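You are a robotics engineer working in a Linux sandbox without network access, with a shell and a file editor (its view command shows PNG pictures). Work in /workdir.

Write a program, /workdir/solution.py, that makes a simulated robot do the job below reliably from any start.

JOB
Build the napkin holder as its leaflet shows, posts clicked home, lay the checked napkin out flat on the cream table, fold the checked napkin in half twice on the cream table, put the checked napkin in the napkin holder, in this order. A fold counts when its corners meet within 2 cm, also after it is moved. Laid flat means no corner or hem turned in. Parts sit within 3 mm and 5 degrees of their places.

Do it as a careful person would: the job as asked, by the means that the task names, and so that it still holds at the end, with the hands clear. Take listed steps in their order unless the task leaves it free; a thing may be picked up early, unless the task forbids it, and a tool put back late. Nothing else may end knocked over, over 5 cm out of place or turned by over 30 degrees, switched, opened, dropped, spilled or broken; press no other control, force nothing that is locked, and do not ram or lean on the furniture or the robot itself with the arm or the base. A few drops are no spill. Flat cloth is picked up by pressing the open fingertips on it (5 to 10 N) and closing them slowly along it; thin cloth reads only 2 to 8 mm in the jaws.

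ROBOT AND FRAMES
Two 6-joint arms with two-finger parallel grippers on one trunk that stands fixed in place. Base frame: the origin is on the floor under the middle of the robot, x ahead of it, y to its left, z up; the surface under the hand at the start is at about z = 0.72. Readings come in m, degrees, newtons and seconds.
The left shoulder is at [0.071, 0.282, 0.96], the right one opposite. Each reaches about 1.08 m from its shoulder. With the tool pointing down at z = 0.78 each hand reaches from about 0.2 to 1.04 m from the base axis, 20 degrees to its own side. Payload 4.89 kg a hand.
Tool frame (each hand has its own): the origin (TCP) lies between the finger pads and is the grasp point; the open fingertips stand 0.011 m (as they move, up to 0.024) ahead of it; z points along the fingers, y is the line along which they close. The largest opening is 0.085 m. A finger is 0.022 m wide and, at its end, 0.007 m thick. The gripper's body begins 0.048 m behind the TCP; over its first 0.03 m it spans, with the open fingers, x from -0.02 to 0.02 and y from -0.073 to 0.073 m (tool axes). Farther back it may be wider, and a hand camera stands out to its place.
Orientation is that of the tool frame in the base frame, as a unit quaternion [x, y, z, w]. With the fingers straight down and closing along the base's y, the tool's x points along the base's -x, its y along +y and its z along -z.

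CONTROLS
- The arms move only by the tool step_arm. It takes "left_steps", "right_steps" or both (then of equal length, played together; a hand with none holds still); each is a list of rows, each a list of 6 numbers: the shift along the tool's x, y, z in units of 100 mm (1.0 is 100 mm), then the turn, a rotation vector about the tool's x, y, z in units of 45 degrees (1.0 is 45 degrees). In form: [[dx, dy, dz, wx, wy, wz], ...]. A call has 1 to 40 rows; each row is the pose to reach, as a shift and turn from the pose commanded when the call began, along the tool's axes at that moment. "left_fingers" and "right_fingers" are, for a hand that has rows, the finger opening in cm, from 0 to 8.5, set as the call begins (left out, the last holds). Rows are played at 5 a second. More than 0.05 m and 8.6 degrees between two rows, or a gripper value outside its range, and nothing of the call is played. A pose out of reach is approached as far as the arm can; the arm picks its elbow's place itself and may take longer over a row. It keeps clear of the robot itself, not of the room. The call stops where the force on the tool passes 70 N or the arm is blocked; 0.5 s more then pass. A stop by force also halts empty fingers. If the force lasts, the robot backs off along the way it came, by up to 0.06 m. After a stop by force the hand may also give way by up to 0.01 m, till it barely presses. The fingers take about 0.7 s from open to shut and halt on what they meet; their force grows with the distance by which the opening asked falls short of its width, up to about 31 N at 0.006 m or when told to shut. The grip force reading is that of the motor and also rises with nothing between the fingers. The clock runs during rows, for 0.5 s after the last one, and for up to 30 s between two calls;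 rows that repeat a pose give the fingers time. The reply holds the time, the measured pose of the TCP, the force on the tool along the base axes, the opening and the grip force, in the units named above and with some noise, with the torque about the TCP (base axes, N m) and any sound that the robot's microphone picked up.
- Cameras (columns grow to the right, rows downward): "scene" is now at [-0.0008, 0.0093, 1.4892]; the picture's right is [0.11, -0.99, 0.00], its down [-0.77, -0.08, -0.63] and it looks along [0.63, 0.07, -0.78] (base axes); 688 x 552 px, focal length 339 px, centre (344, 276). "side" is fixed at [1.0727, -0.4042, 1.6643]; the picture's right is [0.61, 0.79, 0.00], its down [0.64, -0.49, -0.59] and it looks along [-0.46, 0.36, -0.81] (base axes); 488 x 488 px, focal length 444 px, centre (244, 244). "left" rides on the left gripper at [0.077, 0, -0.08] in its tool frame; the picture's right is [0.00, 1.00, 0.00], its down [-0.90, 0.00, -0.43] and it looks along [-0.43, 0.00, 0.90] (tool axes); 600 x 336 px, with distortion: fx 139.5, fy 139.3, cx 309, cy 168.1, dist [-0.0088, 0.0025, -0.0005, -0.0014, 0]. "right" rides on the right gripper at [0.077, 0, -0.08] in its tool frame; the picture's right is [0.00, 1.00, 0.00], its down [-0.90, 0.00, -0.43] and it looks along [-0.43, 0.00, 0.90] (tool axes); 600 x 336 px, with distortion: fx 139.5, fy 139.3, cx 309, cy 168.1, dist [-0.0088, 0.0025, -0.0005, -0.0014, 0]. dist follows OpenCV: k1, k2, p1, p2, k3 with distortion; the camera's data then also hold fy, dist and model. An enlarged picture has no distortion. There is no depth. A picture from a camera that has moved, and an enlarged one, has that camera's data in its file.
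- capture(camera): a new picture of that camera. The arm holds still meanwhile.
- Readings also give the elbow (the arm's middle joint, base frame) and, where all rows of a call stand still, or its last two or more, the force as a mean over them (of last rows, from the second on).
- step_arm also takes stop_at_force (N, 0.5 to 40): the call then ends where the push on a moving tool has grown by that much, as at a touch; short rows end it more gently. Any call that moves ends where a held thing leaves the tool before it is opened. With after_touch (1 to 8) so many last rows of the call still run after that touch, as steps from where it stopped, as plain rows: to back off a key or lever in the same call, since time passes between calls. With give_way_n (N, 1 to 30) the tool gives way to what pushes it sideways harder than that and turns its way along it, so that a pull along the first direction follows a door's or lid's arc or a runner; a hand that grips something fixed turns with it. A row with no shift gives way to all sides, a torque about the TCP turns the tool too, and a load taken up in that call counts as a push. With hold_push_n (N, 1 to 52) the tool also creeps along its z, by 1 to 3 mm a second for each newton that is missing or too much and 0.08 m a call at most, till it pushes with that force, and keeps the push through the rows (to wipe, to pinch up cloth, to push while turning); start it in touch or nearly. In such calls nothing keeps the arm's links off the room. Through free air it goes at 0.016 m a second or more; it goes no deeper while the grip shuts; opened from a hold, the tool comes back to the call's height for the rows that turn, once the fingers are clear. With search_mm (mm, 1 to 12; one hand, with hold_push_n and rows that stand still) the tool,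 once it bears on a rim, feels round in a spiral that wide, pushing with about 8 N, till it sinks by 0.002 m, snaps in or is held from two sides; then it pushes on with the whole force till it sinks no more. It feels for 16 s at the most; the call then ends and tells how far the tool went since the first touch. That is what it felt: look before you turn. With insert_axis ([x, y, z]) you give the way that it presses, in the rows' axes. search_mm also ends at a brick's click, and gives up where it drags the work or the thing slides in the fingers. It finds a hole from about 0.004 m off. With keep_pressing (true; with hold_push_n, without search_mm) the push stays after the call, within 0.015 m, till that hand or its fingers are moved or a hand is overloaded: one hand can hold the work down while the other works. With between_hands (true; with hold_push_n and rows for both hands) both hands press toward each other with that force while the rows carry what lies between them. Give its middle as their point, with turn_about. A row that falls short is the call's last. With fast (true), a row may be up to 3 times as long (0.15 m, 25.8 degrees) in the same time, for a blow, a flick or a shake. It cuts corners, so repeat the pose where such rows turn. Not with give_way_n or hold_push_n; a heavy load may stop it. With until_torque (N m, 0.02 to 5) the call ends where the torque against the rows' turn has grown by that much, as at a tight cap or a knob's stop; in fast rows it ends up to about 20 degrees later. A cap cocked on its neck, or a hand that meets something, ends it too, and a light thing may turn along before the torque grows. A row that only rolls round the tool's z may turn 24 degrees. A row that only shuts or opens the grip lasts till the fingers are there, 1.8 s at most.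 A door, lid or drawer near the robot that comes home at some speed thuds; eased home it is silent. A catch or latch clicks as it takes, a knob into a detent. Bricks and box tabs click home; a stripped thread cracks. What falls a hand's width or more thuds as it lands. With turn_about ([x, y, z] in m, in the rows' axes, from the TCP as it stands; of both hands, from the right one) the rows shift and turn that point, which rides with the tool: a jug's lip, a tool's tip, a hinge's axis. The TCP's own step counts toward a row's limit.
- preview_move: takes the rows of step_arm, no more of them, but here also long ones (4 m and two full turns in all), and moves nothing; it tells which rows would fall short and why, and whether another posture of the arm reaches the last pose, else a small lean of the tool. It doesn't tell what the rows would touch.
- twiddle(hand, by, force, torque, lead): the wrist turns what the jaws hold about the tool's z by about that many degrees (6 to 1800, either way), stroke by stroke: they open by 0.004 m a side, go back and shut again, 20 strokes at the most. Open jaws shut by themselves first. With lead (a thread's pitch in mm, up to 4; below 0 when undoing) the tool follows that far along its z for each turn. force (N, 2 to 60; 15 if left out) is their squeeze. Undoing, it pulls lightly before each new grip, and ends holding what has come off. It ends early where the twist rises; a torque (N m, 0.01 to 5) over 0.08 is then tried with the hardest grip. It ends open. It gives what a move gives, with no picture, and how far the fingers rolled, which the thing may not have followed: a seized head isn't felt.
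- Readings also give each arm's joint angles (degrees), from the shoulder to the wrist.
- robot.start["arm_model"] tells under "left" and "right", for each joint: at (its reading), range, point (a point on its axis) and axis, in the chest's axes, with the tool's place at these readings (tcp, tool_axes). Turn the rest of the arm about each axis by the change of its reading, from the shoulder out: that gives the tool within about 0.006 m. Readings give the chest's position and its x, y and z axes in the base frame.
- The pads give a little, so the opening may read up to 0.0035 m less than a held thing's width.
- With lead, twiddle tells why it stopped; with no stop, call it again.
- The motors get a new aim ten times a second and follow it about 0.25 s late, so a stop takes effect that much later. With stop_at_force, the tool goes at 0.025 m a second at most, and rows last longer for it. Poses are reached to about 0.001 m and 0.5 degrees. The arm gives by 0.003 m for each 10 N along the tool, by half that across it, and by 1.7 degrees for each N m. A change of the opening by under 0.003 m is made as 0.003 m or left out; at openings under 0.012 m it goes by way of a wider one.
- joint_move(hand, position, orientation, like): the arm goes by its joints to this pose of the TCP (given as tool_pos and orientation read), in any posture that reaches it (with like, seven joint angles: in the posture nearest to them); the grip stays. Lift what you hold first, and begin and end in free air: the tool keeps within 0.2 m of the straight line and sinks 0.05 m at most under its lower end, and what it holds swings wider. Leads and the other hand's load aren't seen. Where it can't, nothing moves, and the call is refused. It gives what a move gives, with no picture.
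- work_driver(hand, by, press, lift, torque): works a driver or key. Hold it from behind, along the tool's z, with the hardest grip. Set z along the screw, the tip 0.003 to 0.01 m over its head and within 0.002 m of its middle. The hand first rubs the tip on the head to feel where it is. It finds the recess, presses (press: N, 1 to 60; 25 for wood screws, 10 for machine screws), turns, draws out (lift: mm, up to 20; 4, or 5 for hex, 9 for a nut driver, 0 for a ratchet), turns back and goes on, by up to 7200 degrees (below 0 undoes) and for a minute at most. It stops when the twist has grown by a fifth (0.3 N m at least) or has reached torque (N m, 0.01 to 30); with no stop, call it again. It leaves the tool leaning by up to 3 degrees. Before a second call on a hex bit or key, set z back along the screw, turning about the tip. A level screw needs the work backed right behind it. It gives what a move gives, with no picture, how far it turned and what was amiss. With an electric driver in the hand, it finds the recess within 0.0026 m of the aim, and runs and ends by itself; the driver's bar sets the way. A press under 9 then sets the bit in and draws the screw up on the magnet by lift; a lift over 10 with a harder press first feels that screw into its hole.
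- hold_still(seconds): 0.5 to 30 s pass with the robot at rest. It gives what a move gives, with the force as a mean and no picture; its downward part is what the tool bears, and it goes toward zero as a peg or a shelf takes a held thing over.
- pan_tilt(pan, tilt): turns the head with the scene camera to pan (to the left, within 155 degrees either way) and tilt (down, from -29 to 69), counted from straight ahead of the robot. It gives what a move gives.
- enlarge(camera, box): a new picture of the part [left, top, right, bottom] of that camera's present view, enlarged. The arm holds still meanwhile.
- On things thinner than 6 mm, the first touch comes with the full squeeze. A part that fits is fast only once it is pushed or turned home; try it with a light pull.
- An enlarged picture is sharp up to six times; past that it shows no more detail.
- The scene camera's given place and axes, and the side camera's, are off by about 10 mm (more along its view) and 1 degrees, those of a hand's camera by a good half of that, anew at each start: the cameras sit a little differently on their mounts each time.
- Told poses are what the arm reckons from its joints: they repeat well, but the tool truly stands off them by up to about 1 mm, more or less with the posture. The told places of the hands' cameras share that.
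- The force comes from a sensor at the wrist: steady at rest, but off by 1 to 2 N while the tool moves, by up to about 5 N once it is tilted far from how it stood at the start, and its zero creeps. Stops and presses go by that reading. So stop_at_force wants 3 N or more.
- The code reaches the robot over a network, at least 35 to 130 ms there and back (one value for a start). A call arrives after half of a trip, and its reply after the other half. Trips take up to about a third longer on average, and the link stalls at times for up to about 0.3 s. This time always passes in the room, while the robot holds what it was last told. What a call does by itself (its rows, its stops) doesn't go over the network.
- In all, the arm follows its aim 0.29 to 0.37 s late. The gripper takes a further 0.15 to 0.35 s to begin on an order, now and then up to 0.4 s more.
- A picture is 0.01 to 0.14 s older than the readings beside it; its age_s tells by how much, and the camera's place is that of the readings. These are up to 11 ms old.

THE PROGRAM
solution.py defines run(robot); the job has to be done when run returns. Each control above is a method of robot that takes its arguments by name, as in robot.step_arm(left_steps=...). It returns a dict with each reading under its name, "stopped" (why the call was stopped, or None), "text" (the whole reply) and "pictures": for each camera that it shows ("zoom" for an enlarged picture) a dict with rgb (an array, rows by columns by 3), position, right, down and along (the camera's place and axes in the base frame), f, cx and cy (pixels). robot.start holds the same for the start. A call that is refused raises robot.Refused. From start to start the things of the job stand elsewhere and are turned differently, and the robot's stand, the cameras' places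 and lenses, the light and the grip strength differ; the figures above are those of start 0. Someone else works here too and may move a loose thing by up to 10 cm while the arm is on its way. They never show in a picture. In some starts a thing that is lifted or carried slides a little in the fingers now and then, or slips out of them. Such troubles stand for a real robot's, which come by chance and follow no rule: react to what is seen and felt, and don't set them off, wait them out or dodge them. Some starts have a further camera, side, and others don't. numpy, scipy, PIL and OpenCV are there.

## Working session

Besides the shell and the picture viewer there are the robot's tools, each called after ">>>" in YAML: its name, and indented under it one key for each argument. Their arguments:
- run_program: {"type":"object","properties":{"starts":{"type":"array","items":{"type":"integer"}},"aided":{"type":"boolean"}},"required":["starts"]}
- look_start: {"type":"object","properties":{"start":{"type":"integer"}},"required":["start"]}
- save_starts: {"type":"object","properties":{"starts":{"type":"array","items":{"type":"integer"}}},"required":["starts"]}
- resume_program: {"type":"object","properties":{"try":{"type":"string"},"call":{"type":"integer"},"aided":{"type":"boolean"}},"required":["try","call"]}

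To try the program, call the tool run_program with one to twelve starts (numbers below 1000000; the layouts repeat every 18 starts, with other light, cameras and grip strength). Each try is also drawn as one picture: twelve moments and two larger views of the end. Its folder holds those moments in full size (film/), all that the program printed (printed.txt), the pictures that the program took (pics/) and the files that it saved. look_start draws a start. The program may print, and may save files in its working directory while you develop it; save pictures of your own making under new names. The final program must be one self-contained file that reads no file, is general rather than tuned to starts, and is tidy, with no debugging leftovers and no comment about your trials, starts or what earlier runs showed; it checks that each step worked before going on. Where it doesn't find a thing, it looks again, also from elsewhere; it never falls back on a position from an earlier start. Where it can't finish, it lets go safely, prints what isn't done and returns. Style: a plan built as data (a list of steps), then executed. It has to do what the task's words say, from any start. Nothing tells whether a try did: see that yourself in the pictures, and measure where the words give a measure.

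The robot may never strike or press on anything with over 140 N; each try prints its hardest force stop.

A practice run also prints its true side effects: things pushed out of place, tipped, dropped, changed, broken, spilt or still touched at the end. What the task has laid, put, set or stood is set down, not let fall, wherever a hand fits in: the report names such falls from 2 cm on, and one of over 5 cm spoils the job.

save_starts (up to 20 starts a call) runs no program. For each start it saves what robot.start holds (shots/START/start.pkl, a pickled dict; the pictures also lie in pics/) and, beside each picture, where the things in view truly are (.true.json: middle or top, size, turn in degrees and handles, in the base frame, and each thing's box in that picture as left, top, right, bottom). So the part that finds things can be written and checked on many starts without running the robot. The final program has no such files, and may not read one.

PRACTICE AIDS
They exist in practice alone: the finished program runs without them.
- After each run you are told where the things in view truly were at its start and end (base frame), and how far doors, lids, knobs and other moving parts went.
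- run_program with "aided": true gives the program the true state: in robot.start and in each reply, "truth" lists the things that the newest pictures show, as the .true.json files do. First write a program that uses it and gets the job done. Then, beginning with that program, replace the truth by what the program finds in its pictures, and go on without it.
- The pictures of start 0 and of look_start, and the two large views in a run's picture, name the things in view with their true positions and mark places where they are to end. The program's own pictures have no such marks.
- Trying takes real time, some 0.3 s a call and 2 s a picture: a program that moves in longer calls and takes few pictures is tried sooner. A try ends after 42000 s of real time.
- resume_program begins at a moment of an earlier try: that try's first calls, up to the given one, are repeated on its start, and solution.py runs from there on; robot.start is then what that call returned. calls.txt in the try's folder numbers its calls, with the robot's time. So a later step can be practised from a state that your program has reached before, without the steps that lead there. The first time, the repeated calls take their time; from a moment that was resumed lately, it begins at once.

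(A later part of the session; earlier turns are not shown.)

```bash
cd /workdir; cat src/hands.py src/main.py src/dev.py
```

```text
# ---------------------------------------------------------------- hands on cloth

LIGHT, PUSH, FIRM, STILL = 1.7, 6, 14, np.zeros(3)
NARROW, IRON, WIDE, TWO_LAYERS = 0.014, 0.07, 0.084, 0.00225
# Two fingertips, `bite` apart along `across`, press on the cloth about `point` and go to the opening `end` while the hand
# moves by `drag`. A `single` hold is to take only the uppermost of several layers. With `lean`, the hand has to lean that way.
Hold = collections.namedtuple("Hold", "point across drag bite end single lean", defaults=(0.008, False, STILL))


def look_down(bench, middle, distance, half=None):
    """A picture from as straight above the place as either hand's camera can get."""
    options, blocks = [], bench.blocks()
    for hand, yaw, lean in itertools.product(HANDS, (0, 90, -90, 170, -170), range(0, 60, 10)):
        root = bench.rig.arms[hand].root
        axes = turn(direction(heading(middle - root) - 90), lean) @ facing(yaw)
        tool = bench.eyes[hand].aim(middle, distance, axes, 0.07)
        if bench.room(hand, tool, 0.085, blocks) > 0.02:
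            options.append((lean + abs(yaw) / 40 + 3 * norm(middle - root), hand, tool))
    if not options:
        raise Trouble("no camera gets over that place")
    _, hand, tool = min(options, key=lambda option: option[0])
    bench.take_over(hand)
    bench.travel(hand, tool, fingers=0.085)
    return bench.eyes[hand].look(None if half is None else area(middle, half, 0))


def on_holder(bench, points, margin=0.0):
    return np.abs(apply(np.linalg.inv(bench.holder), points)[..., :2]).max(-1) < SLAB.half[0] + margin


def ground(bench, point):
    """The point on what bears the cloth there: the holder's plate or the table."""
    return at_height(point, PLATE_TOP if on_holder(bench, point) else TABLE)


def see_napkin(bench):
    """The napkin's outline; where it is not all in view, the camera follows it or searches."""
    places = [bench.spot + LEFT * y for y in (0, 0.3, -0.3, -0.6)]
    middle = places[1] if bench.napkin is None else bench.napkin
    distance, half = (0.42, 0.15) if len(bench.hems) == 2 else (0.46, 0.255)

    def allowed(points):
        hidden = (points[..., 0] > bench.back + 0.01) & (points[..., 1] < bench.back_end - 0.03)
        return (inside(bench.table, points) > -0.02) & ~hidden

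    for _ in range(7):
        view = look_down(bench, middle, distance, half)
        napkin, whole = trace(view, ground(bench, middle), allowed)
        dbg_cloth(bench, view, napkin, whole)
        if whole and norm(napkin.middle - middle) < 0.12:
            bench.napkin = at_height(napkin.middle, TABLE)
            return napkin
        if napkin is None and not places:
            break
        middle = places.pop(0) if napkin is None else at_height(napkin.middle, TABLE)
        distance = min(distance + 0.04, 0.56)
        half = 0.55 * distance
    raise Trouble("the napkin does not show")


def last_seen(bench):
    napkin, bench.seen = bench.seen or see_napkin(bench), None
    return napkin


def leaning(way, degrees):
    """The turn that swings the fingertips back against that way."""
    return turn(direction(heading(way) + 90), degrees)


def fingertips(bench, hand):
    return apply(bench.rig.tool(hand), UP * tip_reach(bench.rig.opening(hand)))


def present(bench, hands):
    return {hand: bench.rig.tool(hand) for hand in hands}


def raised(tools, height, aside=STILL):
    return {hand: shifted(tool, UP * height + aside) for hand, tool in tools.items()}


def dragged(tools, holds):
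    return {hand: shifted(tool, holds[hand].drag) for hand, tool in tools.items()}


def reaching(bench, hand, point, axes, most=60):
    """Like touching, with the tool swung out of these axes as little as the arm needs, by `most` degrees at most."""
    arm, tools = bench.rig.arms[hand], []
    pivot = direction(heading(point - arm.root) - 90)
    for swing in (swing for swing in (0, 10, -10, 20, -20, 30, 40, 50, 60) if swing <= most):
        tools.append(touching(point, turn(pivot, swing) @ axes))
        if arm.margin(tools[-1]) > 10:
            return tools[-1]
    return max(tools, key=arm.margin)


def contacts(bench, hand, hold):
    """The poses, cheapest first with their cost, that put both fingertips down for that hold."""
    found, arm, blocks = [], bench.rig.arms[hand], bench.blocks()[1:]
    for side, tilt in itertools.product((90, -90), (0, 8, -8, 15, -15, 28, -28, 40, -40)):
        axes = facing(heading(hold.across) + side, tilt)
        if -axes[:, 2] @ hold.lean < 0.1 * norm(hold.lean):
            continue
        tool = touching(ground(bench, hold.point - axes[:, 0] * 0.011 * np.sign(tilt)), axes, hold.bite)
        room = min(bench.room(hand, shifted(tool, shift + UP * 0.005), max(hold.bite, 0.06), blocks)
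                   for shift in (STILL, UP * 0.1, hold.drag * 1.3, hold.drag + UP * 0.1)[:4 if hold.drag.any() else 2])
        if room > 0.002:
            found.append((abs(tilt) / 20 + (arm.yaw(tool) / 250) ** 2 + max(0, 12 - arm.margin(tool)) / 8 + 20 * max(0, 0.02 - room), tool))
    return sorted(found, key=lambda contact: contact[0])


def takes(bench, holds, gap=0.012):
    """The cheapest ways, as (cost, tools), in which one hand or both can take their holds and stay that far apart."""
    found = {}
    choices = itertools.product(*(contacts(bench, hand, hold)[:14] for hand, hold in holds.items()))
    for cost, choice in sorted(((sum(cost for cost, _ in choice), choice) for choice in choices), key=lambda item: item[0]):
        tools = {hand: tool for hand, (_, tool) in zip(holds, choice)}
        sides = tuple(tool[:3, 1] @ holds[hand].across > 0 for hand, tool in tools.items())
        if sides not in found and (len(tools) == 1 or min(apart(bench, tools), apart(bench, dragged(tools, holds))) > gap):
            found[sides] = cost, tools
    return list(found.values())


def either_hand(first, second):
    """The ways to share two holds between the hands without crossing the arms much."""
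    return [dict(zip(HANDS, pair)) for pair in ((first, second), (second, first)) if unit(pair[0].point - pair[1].point)[1] > -0.28]


def two_handed(bench, holds, gaps=(0.012,)):
    """The ways for both hands to take the two holds with those gaps between them, as (cost, holds, tools)."""
    return list({cost: (cost, pair, tools) for pair in either_hand(*holds) for gap in gaps
                 for cost, tools in takes(bench, pair, gap)}.values())


def shared_out(bench, holds):
    """Deals the holds out in turns, as (holds, tools): to both hands at once where they stay well apart and do not pull
    against each other."""
    while holds:
        first, holds = holds[0], holds[1:]
        shares = [{hand: first} for hand in HANDS] + [pair for hold in holds if unit(first.drag) @ unit(hold.drag) > -0.5
                                                      for pair in either_hand(first, hold)]
        turns = [(cost + (len(share) == 1) * (0.8 + 0.5 * all(tool[2, 3] > TABLE + 0.2 for tool in present(bench, share).values())),
                  share, tools) for share in shares for cost, tools in takes(bench, share, 0.05)[:1]]
        if turns:
            _, share, tools = min(turns, key=lambda option: option[0])
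            holds = [hold for hold in holds if not any(hold is taken for taken in share.values())]
            yield share, tools


def passes(bench, start, stops, blocks):
    """Can the hands go on from the start through the stops, each a pose by hand, without winding a wrist round?"""
    arms, legs = bench.rig.arms, []
    for stop in stops:
        for hand, tool in stop.items():
            if arms[hand].margin(tool) < 6 or abs(arms[hand].yaw(tool) - arms[hand].yaw(start[hand])) > 100 \
                    or norm((tool[:3, 3] - arms[hand].root)[:2]) < 0.235:
                return False
            if bench.room(hand, tool, 0.02, blocks[1:] if apply(tool, UP * TIP)[2] < TABLE + 0.02 else blocks) < 0.001:
                return False
            legs.append((hand, start[hand], tool))
        if len(stop) == 2 and apart(bench, stop) < 0.004:
            return False
        start = stop
    return all(bench.room(hand, arms[hand].line(begin, end)[0](0.5), 0.02, blocks[1:]) > 0 for hand, begin, end in legs)


def held_line(tools):
    """The middle, on the table, between the shut fingertips, and the way from there to those of the first hand."""
    tips = [at_height(apply(tool, UP * TIP), TABLE) for tool in tools.values()]
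    return (tips[0] + tips[-1]) / 2, (tips[0] - tips[-1]) / 2


def swung(bench, tools, place, spin, way=AHEAD, lean=0.0, spread=0.0, slack=20):
    """The hands moved as one to that place: turned about the vertical by `spin`, leaned, and each by `spread` farther
    from the other. Where an arm needs it, its hand swings out of that lean by up to `slack`."""
    half = held_line(tools)[1]
    half = turn(UP, spin) @ (half + unit(half) * spread)
    return {hand: reaching(bench, hand, place + half * SIDES[hand], leaning(way, lean) @ turn(UP, spin) @ tool[:3, :3], slack)
            for hand, tool in tools.items()}


def move_hands(bench, stops, speed, **options):
    """Move through the stops, each a tool pose by hand."""
    return bench.rig.follow({hand: [stop[hand] for stop in stops] for hand in stops[0]}, speed=speed, **options)


def glide(bench, stops, speed, **options):
    """Move through the stops and make sure that the hands arrive."""
    reply = move_hands(bench, stops, speed, **options)
    if reply["stopped"] or any(norm(bench.rig.place(hand) - tool[:3, 3]) > 0.01 for hand, tool in stops[-1].items()):
        raise Trouble(f"the hands did not get there: {reply['stopped']}")


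def hover(bench, tools, holds):
    """Bring one hand or both to 0.1 m over these poses; two hands come in together, each from its own side."""
    rig, blocks, above = bench.rig, bench.blocks(), raised(tools, 0.1)
    if len(tools) == 1:
        hand, = tools
        bench.take_over(hand)
        return bench.travel(hand, above[hand], fingers=holds[hand].bite)
    for hand in sorted(HANDS, key=lambda hand: SIDES[hand] * rig.place(hand)[1]):
        aside = (shifted(above[hand], (LEFT * SIDES[hand] + UP / 3) * y) for y in (0.12, 0.08, 0.04))
        bench.travel(hand, next((tool for tool in aside if bench.room(hand, tool, 0.06, blocks) > 0.005), above[hand]),
                     fingers=holds[hand].bite)
    glide(bench, [above], 0.15)


def check_unmoved(bench, hand, napkin):
    """Make sure, from close by, that the napkin still lies as it was seen."""
    view, rim = bench.eyes[hand].look(napkin.rim), napkin.rim[::5]
    rim = rim[np.linalg.norm(rim - fingertips(bench, hand), axis=1) < 0.22]
    inward = np.array([unit(napkin.middle - point) for point in rim])
    within, beyond = blueness(view, rim + inward * 0.018), blueness(view, rim - inward * 0.022)
    wrong = np.sum(within < 0.1) + np.sum(beyond > 0.35)
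    note('unmoved', wrong, np.isfinite(within).sum())
    if wrong > 0.25 * np.isfinite(within).sum() + 2:
        raise Trouble("the napkin is no longer where it was")


def press_on(bench, tools, push, slant=STILL):
    """Lower the fingertips to these poses, moving by `slant` as they come down, till they press on the cloth."""
    glide(bench, [raised(tools, 0.025, -slant)], 0.12)
    move_hands(bench, [raised(tools, 0.002)], 0.025, stop_at_force=6)
    bench.rig.stay(list(tools), 4, hold_push_n=push)


def holding(bench, hand):
    return 0.0002 < bench.rig.opening(hand) < 0.018


def shut(bench, hands):
    """Shut the fingers, anew if they stay slack; tells whether all hold cloth."""
    rig, weak, bench.pinches = bench.rig, list(hands), sorted({*bench.pinches, *hands})
    for openings in ((0,), (0,), (0.006, 0)):
        for opening in openings if weak else ():
            rig.stay(weak, 4, fingers=opening)
        weak = [hand for hand in hands if rig.state[hand + "_gripper_force"] < 14]
        note('weak', [(rig.opening(hand), rig.state[hand + '_gripper_force']) for hand in weak]) if weak else 0
    note('pinch', [(rig.opening(hand), rig.state[hand + '_gripper_force']) for hand in hands])
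    return all(holding(bench, hand) for hand in hands)


def pinch(bench, holds, push):
    """Gather the cloth under the pressing fingertips into a pleat, take the weight off them and shut them; tells whether all
    have caught it."""
    rig = bench.rig
    longest, bench.pinches = max(norm(hold.drag) for hold in holds.values()), sorted({*bench.pinches, *holds})
    if move_hands(bench, [dragged(present(bench, holds), holds)], max(longest / 4, 0.001),
                  rest=1 if longest else 4, fingers=min(hold.end for hold in holds.values()), hold_push_n=push)["stopped"]:
        raise Trouble("the fingers met something hard while they shut")
    rig.follow({hand: [shifted(rig.tool(hand), UP * (0.00065 * max(rig.force(hand)[2] - 1.5, push - 2)
                                                     + (hold.single and variant('lift', (0.003, 0.007)))))] for hand, hold in holds.items()})
    return shut(bench, holds)


def ironing(tool, middle):
    """How a hand moves while it opens, so that the finger nearer to the napkin's middle stays where it is."""
    across = unit(at_height(tool[:3, 1], 0))
    return across * np.clip(2 * across @ unit(apply(tool, UP * TIP) - middle), -1, 1) * (IRON / 2 + 0.002)


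def withdrawn(tools):
    return {hand: shifted(tool, UP * 0.05 - tool[:3, 2] * 0.03) for hand, tool in tools.items()}


def iron_out(bench, hands, middle):
    """Open these pinches on the table, so that the fingers smooth the gathered cloth away from its middle where there is room."""
    blocks, ends = bench.blocks()[1:], {}
    bench.rig.stay(hands, 5, hold_push_n=PUSH)
    for hand, tool in present(bench, hands).items():
        end = shifted(tool, ironing(tool, middle))
        ends[hand] = end if bench.room(hand, end, IRON, blocks) > 0 else tool
    longest = max(norm(end[:3, 3] - bench.rig.place(hand)) for hand, end in ends.items())
    move_hands(bench, [ends], max(0.005, longest / 2), rest=2, fingers=IRON, hold_push_n=PUSH)
    bench.pinches = [hand for hand in bench.pinches if hand not in hands]
    move_hands(bench, [raised(present(bench, hands), 0.015), withdrawn(present(bench, hands))], 0.12)


def release(bench, opening):
    bench.rig.stay(bench.pinches, 4, fingers=opening)
    bench.pinches = []


def carry(bench, stops, speed, **options):
    """Move the cloth through the stops."""
    glide(bench, stops, speed, **options)
    if not all(holding(bench, hand) for hand in stops[0]):
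        raise Trouble("the cloth has slipped from the fingers")


def draw_taut(bench, most):
    """Move the hands apart, each by `most` at most, till the cloth pulls; tells how far each is to stay out."""
    before = held_line(present(bench, HANDS))[1]
    bench.rig.follow({hand: [shifted(bench.rig.tool(hand), unit(before) * side * most)] for hand, side in SIDES.items()},
                     speed=0.025, stop_at_force=3)
< truncated lines 299-319 >
...1)
    if hands:
        lift_off(bench, hands)
    for hand in hands:
        bench.park(hand)


def lay_down(bench, hands):
    """Let the cloth that hangs from these hands sink onto the free spot."""
    tools = present(bench, hands)
    middle, half = held_line(tools)
    height = max(0.25, max(fingertips(bench, hand)[2] for hand in hands) - TABLE)
    bench.napkin, bench.trail = bench.spot, None
    for place in (middle + UP * height, bench.spot + UP * height, bench.spot + UP * 0.03):
        move_hands(bench, [{hand: reaching(bench, hand, place + half * SIDES[hand], facing(bench.rig.arms[hand].yaw(tool)))
                            for hand, tool in tools.items()}], 0.15)


def free_hands(bench):
    """Lay down whatever cloth the hands still hold, let go and draw the hands back."""
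    laden = [hand for hand in bench.pinches if holding(bench, hand)]
    if any(fingertips(bench, hand)[2] > TABLE + 0.06 for hand in laden):
        draw_back(bench, [hand for hand in HANDS if hand not in laden])
        lay_down(bench, laden)
    if bench.pinches:
        release(bench, 0.035)
    draw_back(bench, HANDS)


# ---------------------------------------------------------------- the plan

Step = collections.namedtuple("Step", "name action arguments recovery attempts")


def recover_napkin(bench):
    bench.seen = bench.onward = None
    free_hands(bench)


FRESH_START = Step("slide the holder aside", clear_spot, (), recover_napkin, 4)
PLAN = [
    Step("find the base and its parts", get_bearings, (), None, 3),
    Step("click the far left post home", fit_part, (("post", 0),), sort_out_parts, 6),
    Step("click the far right post home", fit_part, (("post", 3),), sort_out_parts, 6),
    Step("click the near left post home", fit_part, (("post", 1),), sort_out_parts, 6),
    Step("click the near right post home", fit_part, (("post", 2),), sort_out_parts, 6),
    Step("slide the left slat in", fit_part, (LEFT_SLAT,), sort_out_parts, 6),
    Step("slide the right slat in", fit_part, (RIGHT_SLAT,), sort_out_parts, 6),
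    Step("slide the near slat in", fit_part, (NEAR_SLAT,), sort_out_parts, 6),
    Step("slide the far slat in", fit_part, (FAR_SLAT,), sort_out_parts, 6),
    Step("find room for the napkin", choose_spot, (), None, 3),
    FRESH_START,
    Step("lay the napkin out flat", lay_flat, (), recover_napkin, 2),
    Step("fold the napkin in half", fold_once, (), recover_napkin, 10),
    Step("bring the holder near", fetch_holder, (), recover_napkin, 10),
    Step("fold the napkin in half again", fold_again, (), recover_napkin, 10),
    Step("put the napkin in the holder", put_away, (), recover_napkin, 8),
    Step("check that its corners meet", check_corners, (), recover_napkin, 8),
    Step("take the hands away", draw_back, (HANDS,), None, 2),
]


def work_through(bench, mishaps):
    """Carry the plan out, with new attempts where a step fails; tells the steps that are not done."""
    failures, index, recovery = collections.Counter(), 0, None
    while index < len(PLAN):
        step = PLAN[index]
        try:
            if recovery is not None:
                recovery(bench)
            note('STEP', step.name, round(time.time() - T0))
            step.action(bench, *step.arguments)
            index, recovery = index + 1, None
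        except mishaps as trouble:
            print(f"{step.name}: {trouble}")
            note('TROUBLE', trouble)
            failures[step.name] += 1
            index, recovery = PLAN.index(FRESH_START) if isinstance(trouble, Spoilt) else index, step.recovery
            if failures[step.name] >= step.attempts:
                break
    return PLAN[index:]


def run(robot):
    bench, mishaps = Bench(robot), (Trouble, robot.Refused)
    try:
        undone = work_through(bench, mishaps)
    except TimeUp:
        return print('TIME UP')
    for let_go_of in (put_back, free_hands) if undone else ():
        try:
            let_go_of(bench)
        except mishaps as trouble:
            print(f"letting go: {trouble}")
    print("Not done: " + "; ".join(step.name for step in undone) if undone else "Done.")
import os, time, pickle
np.set_printoptions(precision=4, suppress=True, linewidth=150)
START = int(os.getcwd().split('start')[-1].split('_')[0]) if 'start' in os.getcwd() else -1
T0 = time.time()
_call = Rig.call
def _logged(self, name, **k):
    r = _call(self, name, **k)
    self.n = getattr(self, 'n', 0) + 1
    extra = [l for l in r['text'].split('\n') if not l.startswith(('t:', 'left_', 'right_', 'chest', 'head', 'left j', 'right j')) and 'times; it has' not in l]
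    with open('log.txt', 'a') as f:
        f.write(f"#{self.n} t={self.state['t']} real={time.time()-T0:.0f} {name} " + str({a: (len(b) if a.endswith('_steps') else b) for a, b in k.items()}) + ''.join(
            f" | {h[0]} {self.state[h+'_tool_pos']} F{self.state[h+'_ft_force']} o={self.state[h+'_opening']} g={self.state[h+'_gripper_force']}" for h in HANDS if h + '_steps' in k) + ' ' + ' / '.join(extra) + '\n')
    return r
Rig.call = _logged
def note(*a):
    with open('log.txt', 'a') as f:
        print('   >>', *a, file=f)
def truth(rig, name):
    return [t for t in rig.state.get('truth', []) if t['name'] == name]
def snap(rig, cam, p, rad, tag):
    "dev picture about world point p"
    if cam in HANDS:
        c = dict(f=139.5, cx=309, cy=168); d = apply(np.linalg.inv(rig.tool(cam)), p) - vec(.077, 0, -.08)
        v = vec(d[1], d @ vec(-.903, 0, -.43), d @ vec(-.43, 0, .903)); W, H = 600, 336
    else:
        if not hasattr(rig, 'sc') or rig.sc[0] != rig.state['head pan, tilt']:
            rig.sc = rig.state['head pan, tilt'], rig.call('capture', camera='scene')['pictures']['scene']
        c = rig.sc[1]; d = p - c['position']; v = vec(d @ c['right'], d @ c['down'], d @ c['along']); H, W = c['rgb'].shape[:2]
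    u = c['cx'] + c['f'] * v[0] / v[2]; w = c['cy'] + c['f'] * v[1] / v[2]; r = c['f'] * rad / v[2]
    rx = min(r * W / H, W / 2); r = min(r, H / 2); u = np.clip(u, rx, W - rx); w = np.clip(w, r, H - r)
    pic = rig.call('enlarge', camera=cam, box=[int(u - rx), int(w - r), int(u + rx), int(w + r)])['pictures']['zoom']
    cv2.imwrite(f's{rig.n:03d}_{tag}.png', pic['rgb'][:, :, ::-1])
    return pic
def dbg(view, tag, *things):
    global DBG
    DBG = globals().get('DBG', 0) + 1
    k = 2 if tag == 'stock' else 1
    im = cv2.resize(view.rgb, None, fx=k, fy=k, interpolation=cv2.INTER_CUBIC)
    for shape, frame in things:
        for p in visible_edges(view, shape, frame, [t for t in things if t[0] is not shape])[1]:
            cv2.circle(im, (int((p[0] * k + (k - 1) / 2) * 8), int((p[1] * k + (k - 1) / 2) * 8)), 5, (0, 255, 0), -1, cv2.LINE_AA, 3)
    cv2.imwrite(f'd{DBG:03d}_{tag}.jpg', im[:, :, ::-1])
    pickle.dump((dict(rgb=view.rgb, told=view.told, frame=view.frame, f=view.f, centre=view.centre, white=view.white, fingers=[(s.boxes, f) for s, f in view.fingers]), [(s.boxes, f) for s, f in things]), open(f'd{DBG:03d}_{tag}.pkl', 'wb'))
    note('pic', DBG, tag)
LAST = {}
def _px(napkin, p):
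    c = napkin.plan.cells(p); return int((napkin.plan.count - c[1]) * 2), int((napkin.plan.count - c[0]) * 2)
def dbg_cloth(bench, view, napkin, whole):
    global DBG
    DBG = globals().get('DBG', 0) + 1
    t = truth(bench.rig, 'checked napkin'); t = t[0] if t else None
    pickle.dump((dict(rgb=view.rgb, told=view.told, frame=view.frame, f=view.f, centre=view.centre, white=view.white, fingers=[(s.boxes, f) for s, f in view.fingers]), []), open(f'd{DBG:03d}_cloth.pkl', 'wb'))
    pickle.dump(dict(truth=t, table=bench.table, holder=bench.holder, spot=bench.spot, trail=bench.trail, back=(bench.back, bench.back_end), middle=None if napkin is None else napkin.middle, call=bench.rig.n, fitted=list(bench.fitted), eyes={h: (e.mount, e.trim, e.white, e.lens.f, e.lens.centre) for h, e in bench.eyes.items()}, more={k: v for k, v in vars(bench).items() if k not in ('rig', 'eyes', 'fitted', 'loose', 'load', 'rounds', 'seen')}), open(f'd{DBG:03d}_state.pk', 'wb'))
    if napkin is None:
        cv2.imwrite(f'c{DBG:03d}.jpg', view.rgb[:, :, ::-1]); return note('pic', DBG, 'no napkin')
    im = np.nan_to_num(napkin.plan.draw(view, view.rgb.astype(np.float32)))[::-1, ::-1, ::-1].astype(np.uint8)
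    im = cv2.resize(im, None, fx=2, fy=2, interpolation=cv2.INTER_CUBIC)
    for p in napkin.rim[::3]: cv2.circle(im, _px(napkin, p), 1, (0, 255, 255), -1)
    sq = napkin.share > 0.6
    if sq: cv2.polylines(im, [np.array([_px(napkin, p) for p in napkin.corners])], True, (0, 160, 0), 1)
    for k, p in enumerate(t['own_corners'] if t else []): cv2.circle(im, _px(napkin, np.array(p)), 5, (0, 0, 255), 2); cv2.putText(im, str(k), _px(napkin, np.array(p) + (0.01, 0, 0)), 0, 0.6, (0, 0, 255), 2)
    _, a, b = napkin.box()
    text = f"#{bench.rig.n} a={napkin.share:.3f} box={norm(a):.3f}x{norm(b):.3f}" + (f" gap={max(g[0] for g in napkin.gaps()):.3f}" if sq else '') + (f" open={t['lies_open']} top={t['top_z']}" if t else '')
    u, v = _px(napkin, napkin.middle); u, v = np.clip(u, 270, 630), np.clip(v, 270, 630)
    LAST.update(im=im, napkin=napkin, name=f'c{DBG:03d}.jpg', crop=(slice(v - 270, v + 270), slice(u - 270, u + 270)))
    cv2.putText(im, text, (u - 268, v + 262), 0, 0.48, (0, 0, 0), 3); cv2.putText(im, text, (u - 268, v + 262), 0, 0.48, (255, 255, 255), 1)
    cv2.imwrite(LAST['name'], im[LAST['crop']])
    c = np.array(t['own_corners']) if t else None
    note('cloth', DBG, text, '' if whole else 'CUT', '' if t is None else f"d={[round(1000 * norm(c[i] - c[j])) for i, j in ((0, 1), (1, 2), (2, 3), (3, 0), (0, 2), (1, 3))]} z={(1000 * (c[:, 2] - TABLE)).round().astype(int).tolist()}")
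def dbg_plan(tag, tools):
    for hand, T in tools.items():
        p = apply(T, UP * 0.02); y = T[:3, 1] * (0.008 if tag == 'sweep' else 0.028)
        if LAST and LAST['napkin'] is not None:
            cv2.line(LAST['im'], _px(LAST['napkin'], p - y), _px(LAST['napkin'], p + y), (255, 0, 255) if hand == 'left' else (0, 255, 0), 3)
            cv2.imwrite(LAST['name'], LAST['im'][LAST['crop']])
    note(tag, [(h[0], T[:2, 3].round(3).tolist(), round(swing_and_yaw(T[:3, :3])[1]), round(np.degrees(np.arccos(min(1, -T[2, 2]))))) for h, T in tools.items()])
def dbg_map(free):
    cv2.imwrite('map.png', cv2.resize(free[::-1, ::-1].astype(np.uint8) * 255, None, fx=2, fy=2, interpolation=cv2.INTER_NEAREST))
def dbg_hands(bench, tag, hands, box=(195, 90, 425, 280)):
    if not DETAIL: return
    for h in hands:
        pic = bench.rig.call('enlarge', camera=h, box=list(box))['pictures']['zoom']
        cv2.imwrite(f's{bench.rig.n:03d}{h[0]}_{tag}.jpg', pic['rgb'][:, 60:-60, ::-1])
        t = truth(bench.rig, 'checked napkin')
        if t:
            c = np.array(t[0]['own_corners']); k = apply(np.linalg.inv(bench.rig.tool(h)), c) * 1000
            note(tag, 'o', bench.rig.opening(h), ((c - (0, 0, TABLE)) * 1000).round().astype(int).tolist(), 'd', [round(1000 * norm(c[i] - c[j])) for i, j in ((0, 1), (1, 2), (2, 3), (3, 0), (0, 2), (1, 3))], 'tool', k[np.linalg.norm(k, axis=1) < 50].round().astype(int).tolist())
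DETAIL = True
def dbg_cap():
    if time.time() - T0 > CAP: raise TimeUp()
class TimeUp(Exception): pass

CAP = 3600
def dbg_hang(bench):
    if not DETAIL: return
    rig = bench.rig; p = (rig.place('left') + rig.place('right')) / 2 - UP * 0.17
    if 'side' in rig.robot.start['pictures']:
        c = rig.robot.start['pictures']['side']; d = p - c['position']; v = vec(d @ c['right'], d @ c['down'], d @ c['along'])
        r = c['f'] * 0.3 / v[2]; u, w = (np.clip(c[k] + c['f'] * v[i] / v[2], r, 488 - r) for i, k in enumerate(('cx', 'cy')))
        pic = rig.call('enlarge', camera='side', box=[int(u - r), int(w - r), int(u + r), int(w + r)])['pictures']['zoom']
        cv2.imwrite(f's{rig.n:03d}s_hang.jpg', pic['rgb'][:, :, ::-1])
    try: snap(rig, 'scene', p, 0.25, 'hang')
    except Exception as e: note('snap', e)
RNG = np.random.default_rng(START + 1)
def variant(name, options):
    choice = options[RNG.integers(len(options))]
    note('variant', name, choice)
    return choice
def dbg_round(plan):
    dbg_plan('round', plan.tools)
    grasp, L = plan.grasp, plan.landing
    note('plan', {CONE: 'cone', TRIANGLE: 'tri', SQUARE: 'sq'}[grasp.shape], round(plan.cost, 2), round(grasp.cost, 2), '', 'scrape' * L.scraped, ''.join('d' if norm(h.drag) else 'b' for h in grasp.holds.values()), 'push', 6, 'spin', round(plan.spin), 'way', round(heading(L.way)), 'run', round(L.run - grasp.shape.length / 2, 2), L.centre[:2])
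AGAIN = True
def dbg_again():
    note('FINISHED', round(time.time() - T0))
    if AGAIN and time.time() - T0 < CAP - 500: raise Spoilt('once more')
def dbg_even(bench, napkin, holds):
    if not DETAIL or len(bench.hems) > 1: return
    out = []
    for h, hold in holds.items():
        view = bench.eyes[h].look(area(hold.point, 0.1, 0)); p = at_height(fingertips(bench, h), TABLE + 0.003); inw = unit(at_height(napkin.middle - p, 0))
        d = [stripe_offset(view, p + hold.across * s * (CHECK - hold.bite / 2), hold.across * s, inw * 0.012) for s in (1, -1)]
        out.append([None if x is None else round(1000 * x, 1) for x in d])
    note('even', out, 'across', hold.across[:2].round(2))
def dbg_parallax(bench, napkin):
    if not DETAIL: return
    global DBG
    for y in (0.2, -0.2):
        m = at_height(napkin.middle, TABLE); look_down(bench, m + LEFT * y, 0.42)
        h = min(HANDS, key=lambda h: norm(bench.rig.place(h) - m - LEFT * y)); view = bench.eyes[h].look(area(m, 0.22, 0)); DBG += 1
        pickle.dump((dict(rgb=view.rgb, told=view.told, frame=view.frame, f=view.f, centre=view.centre, white=view.white, fingers=[(s.boxes, f) for s, f in view.fingers]), []), open(f'd{DBG:03d}_par.pkl', 'wb'))

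def dbg_corner(view):
    global DBG
    if not DETAIL: return
    DBG += 1
    cv2.imwrite(f'k{DBG:03d}.png', view.rgb[:, :, ::-1])
    pickle.dump((dict(rgb=view.rgb, told=view.told, frame=view.frame, f=view.f, centre=view.centre, white=view.white, fingers=[(s.boxes, f) for s, f in view.fingers]), []), open(f'd{DBG:03d}_corner.pkl', 'wb'))
def dbg_result(bench, across, height):
    t = truth(bench.rig, 'checked napkin'); c = np.array(t[0]['own_corners']) if t else np.zeros((4, 3))
    note('RESULT', DBG, 'across %.0f rise %.0f' % (1000 * across, 1000 * height), 'true', round(1000 * max(norm(a - b) for a in c for b in c)), 'xy', round(1000 * max(norm((a - b)[:2]) for a in c for b in c)), 'z', (1000 * (c[:, 2] - .733)).round().astype(int).tolist())

def _safe(f):
    def g(*a, **k):
        try: return f(*a, **k)
        except Exception as e: note('DEBUGFAIL', f.__name__, repr(e)[:150])
    return g
dbg_result, dbg_corner, dbg_even, dbg_parallax, dbg, dbg_cloth, dbg_plan, dbg_hands, dbg_hang, dbg_round, dbg_map = map(_safe, (dbg_result, dbg_corner, dbg_even, dbg_parallax, dbg, dbg_cloth, dbg_plan, dbg_hands, dbg_hang, dbg_round, dbg_map))

ZOOM, REBITES, RELIFT = (259, 142, 359, 204), (0, 0.058, 0.058), 0.022
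```

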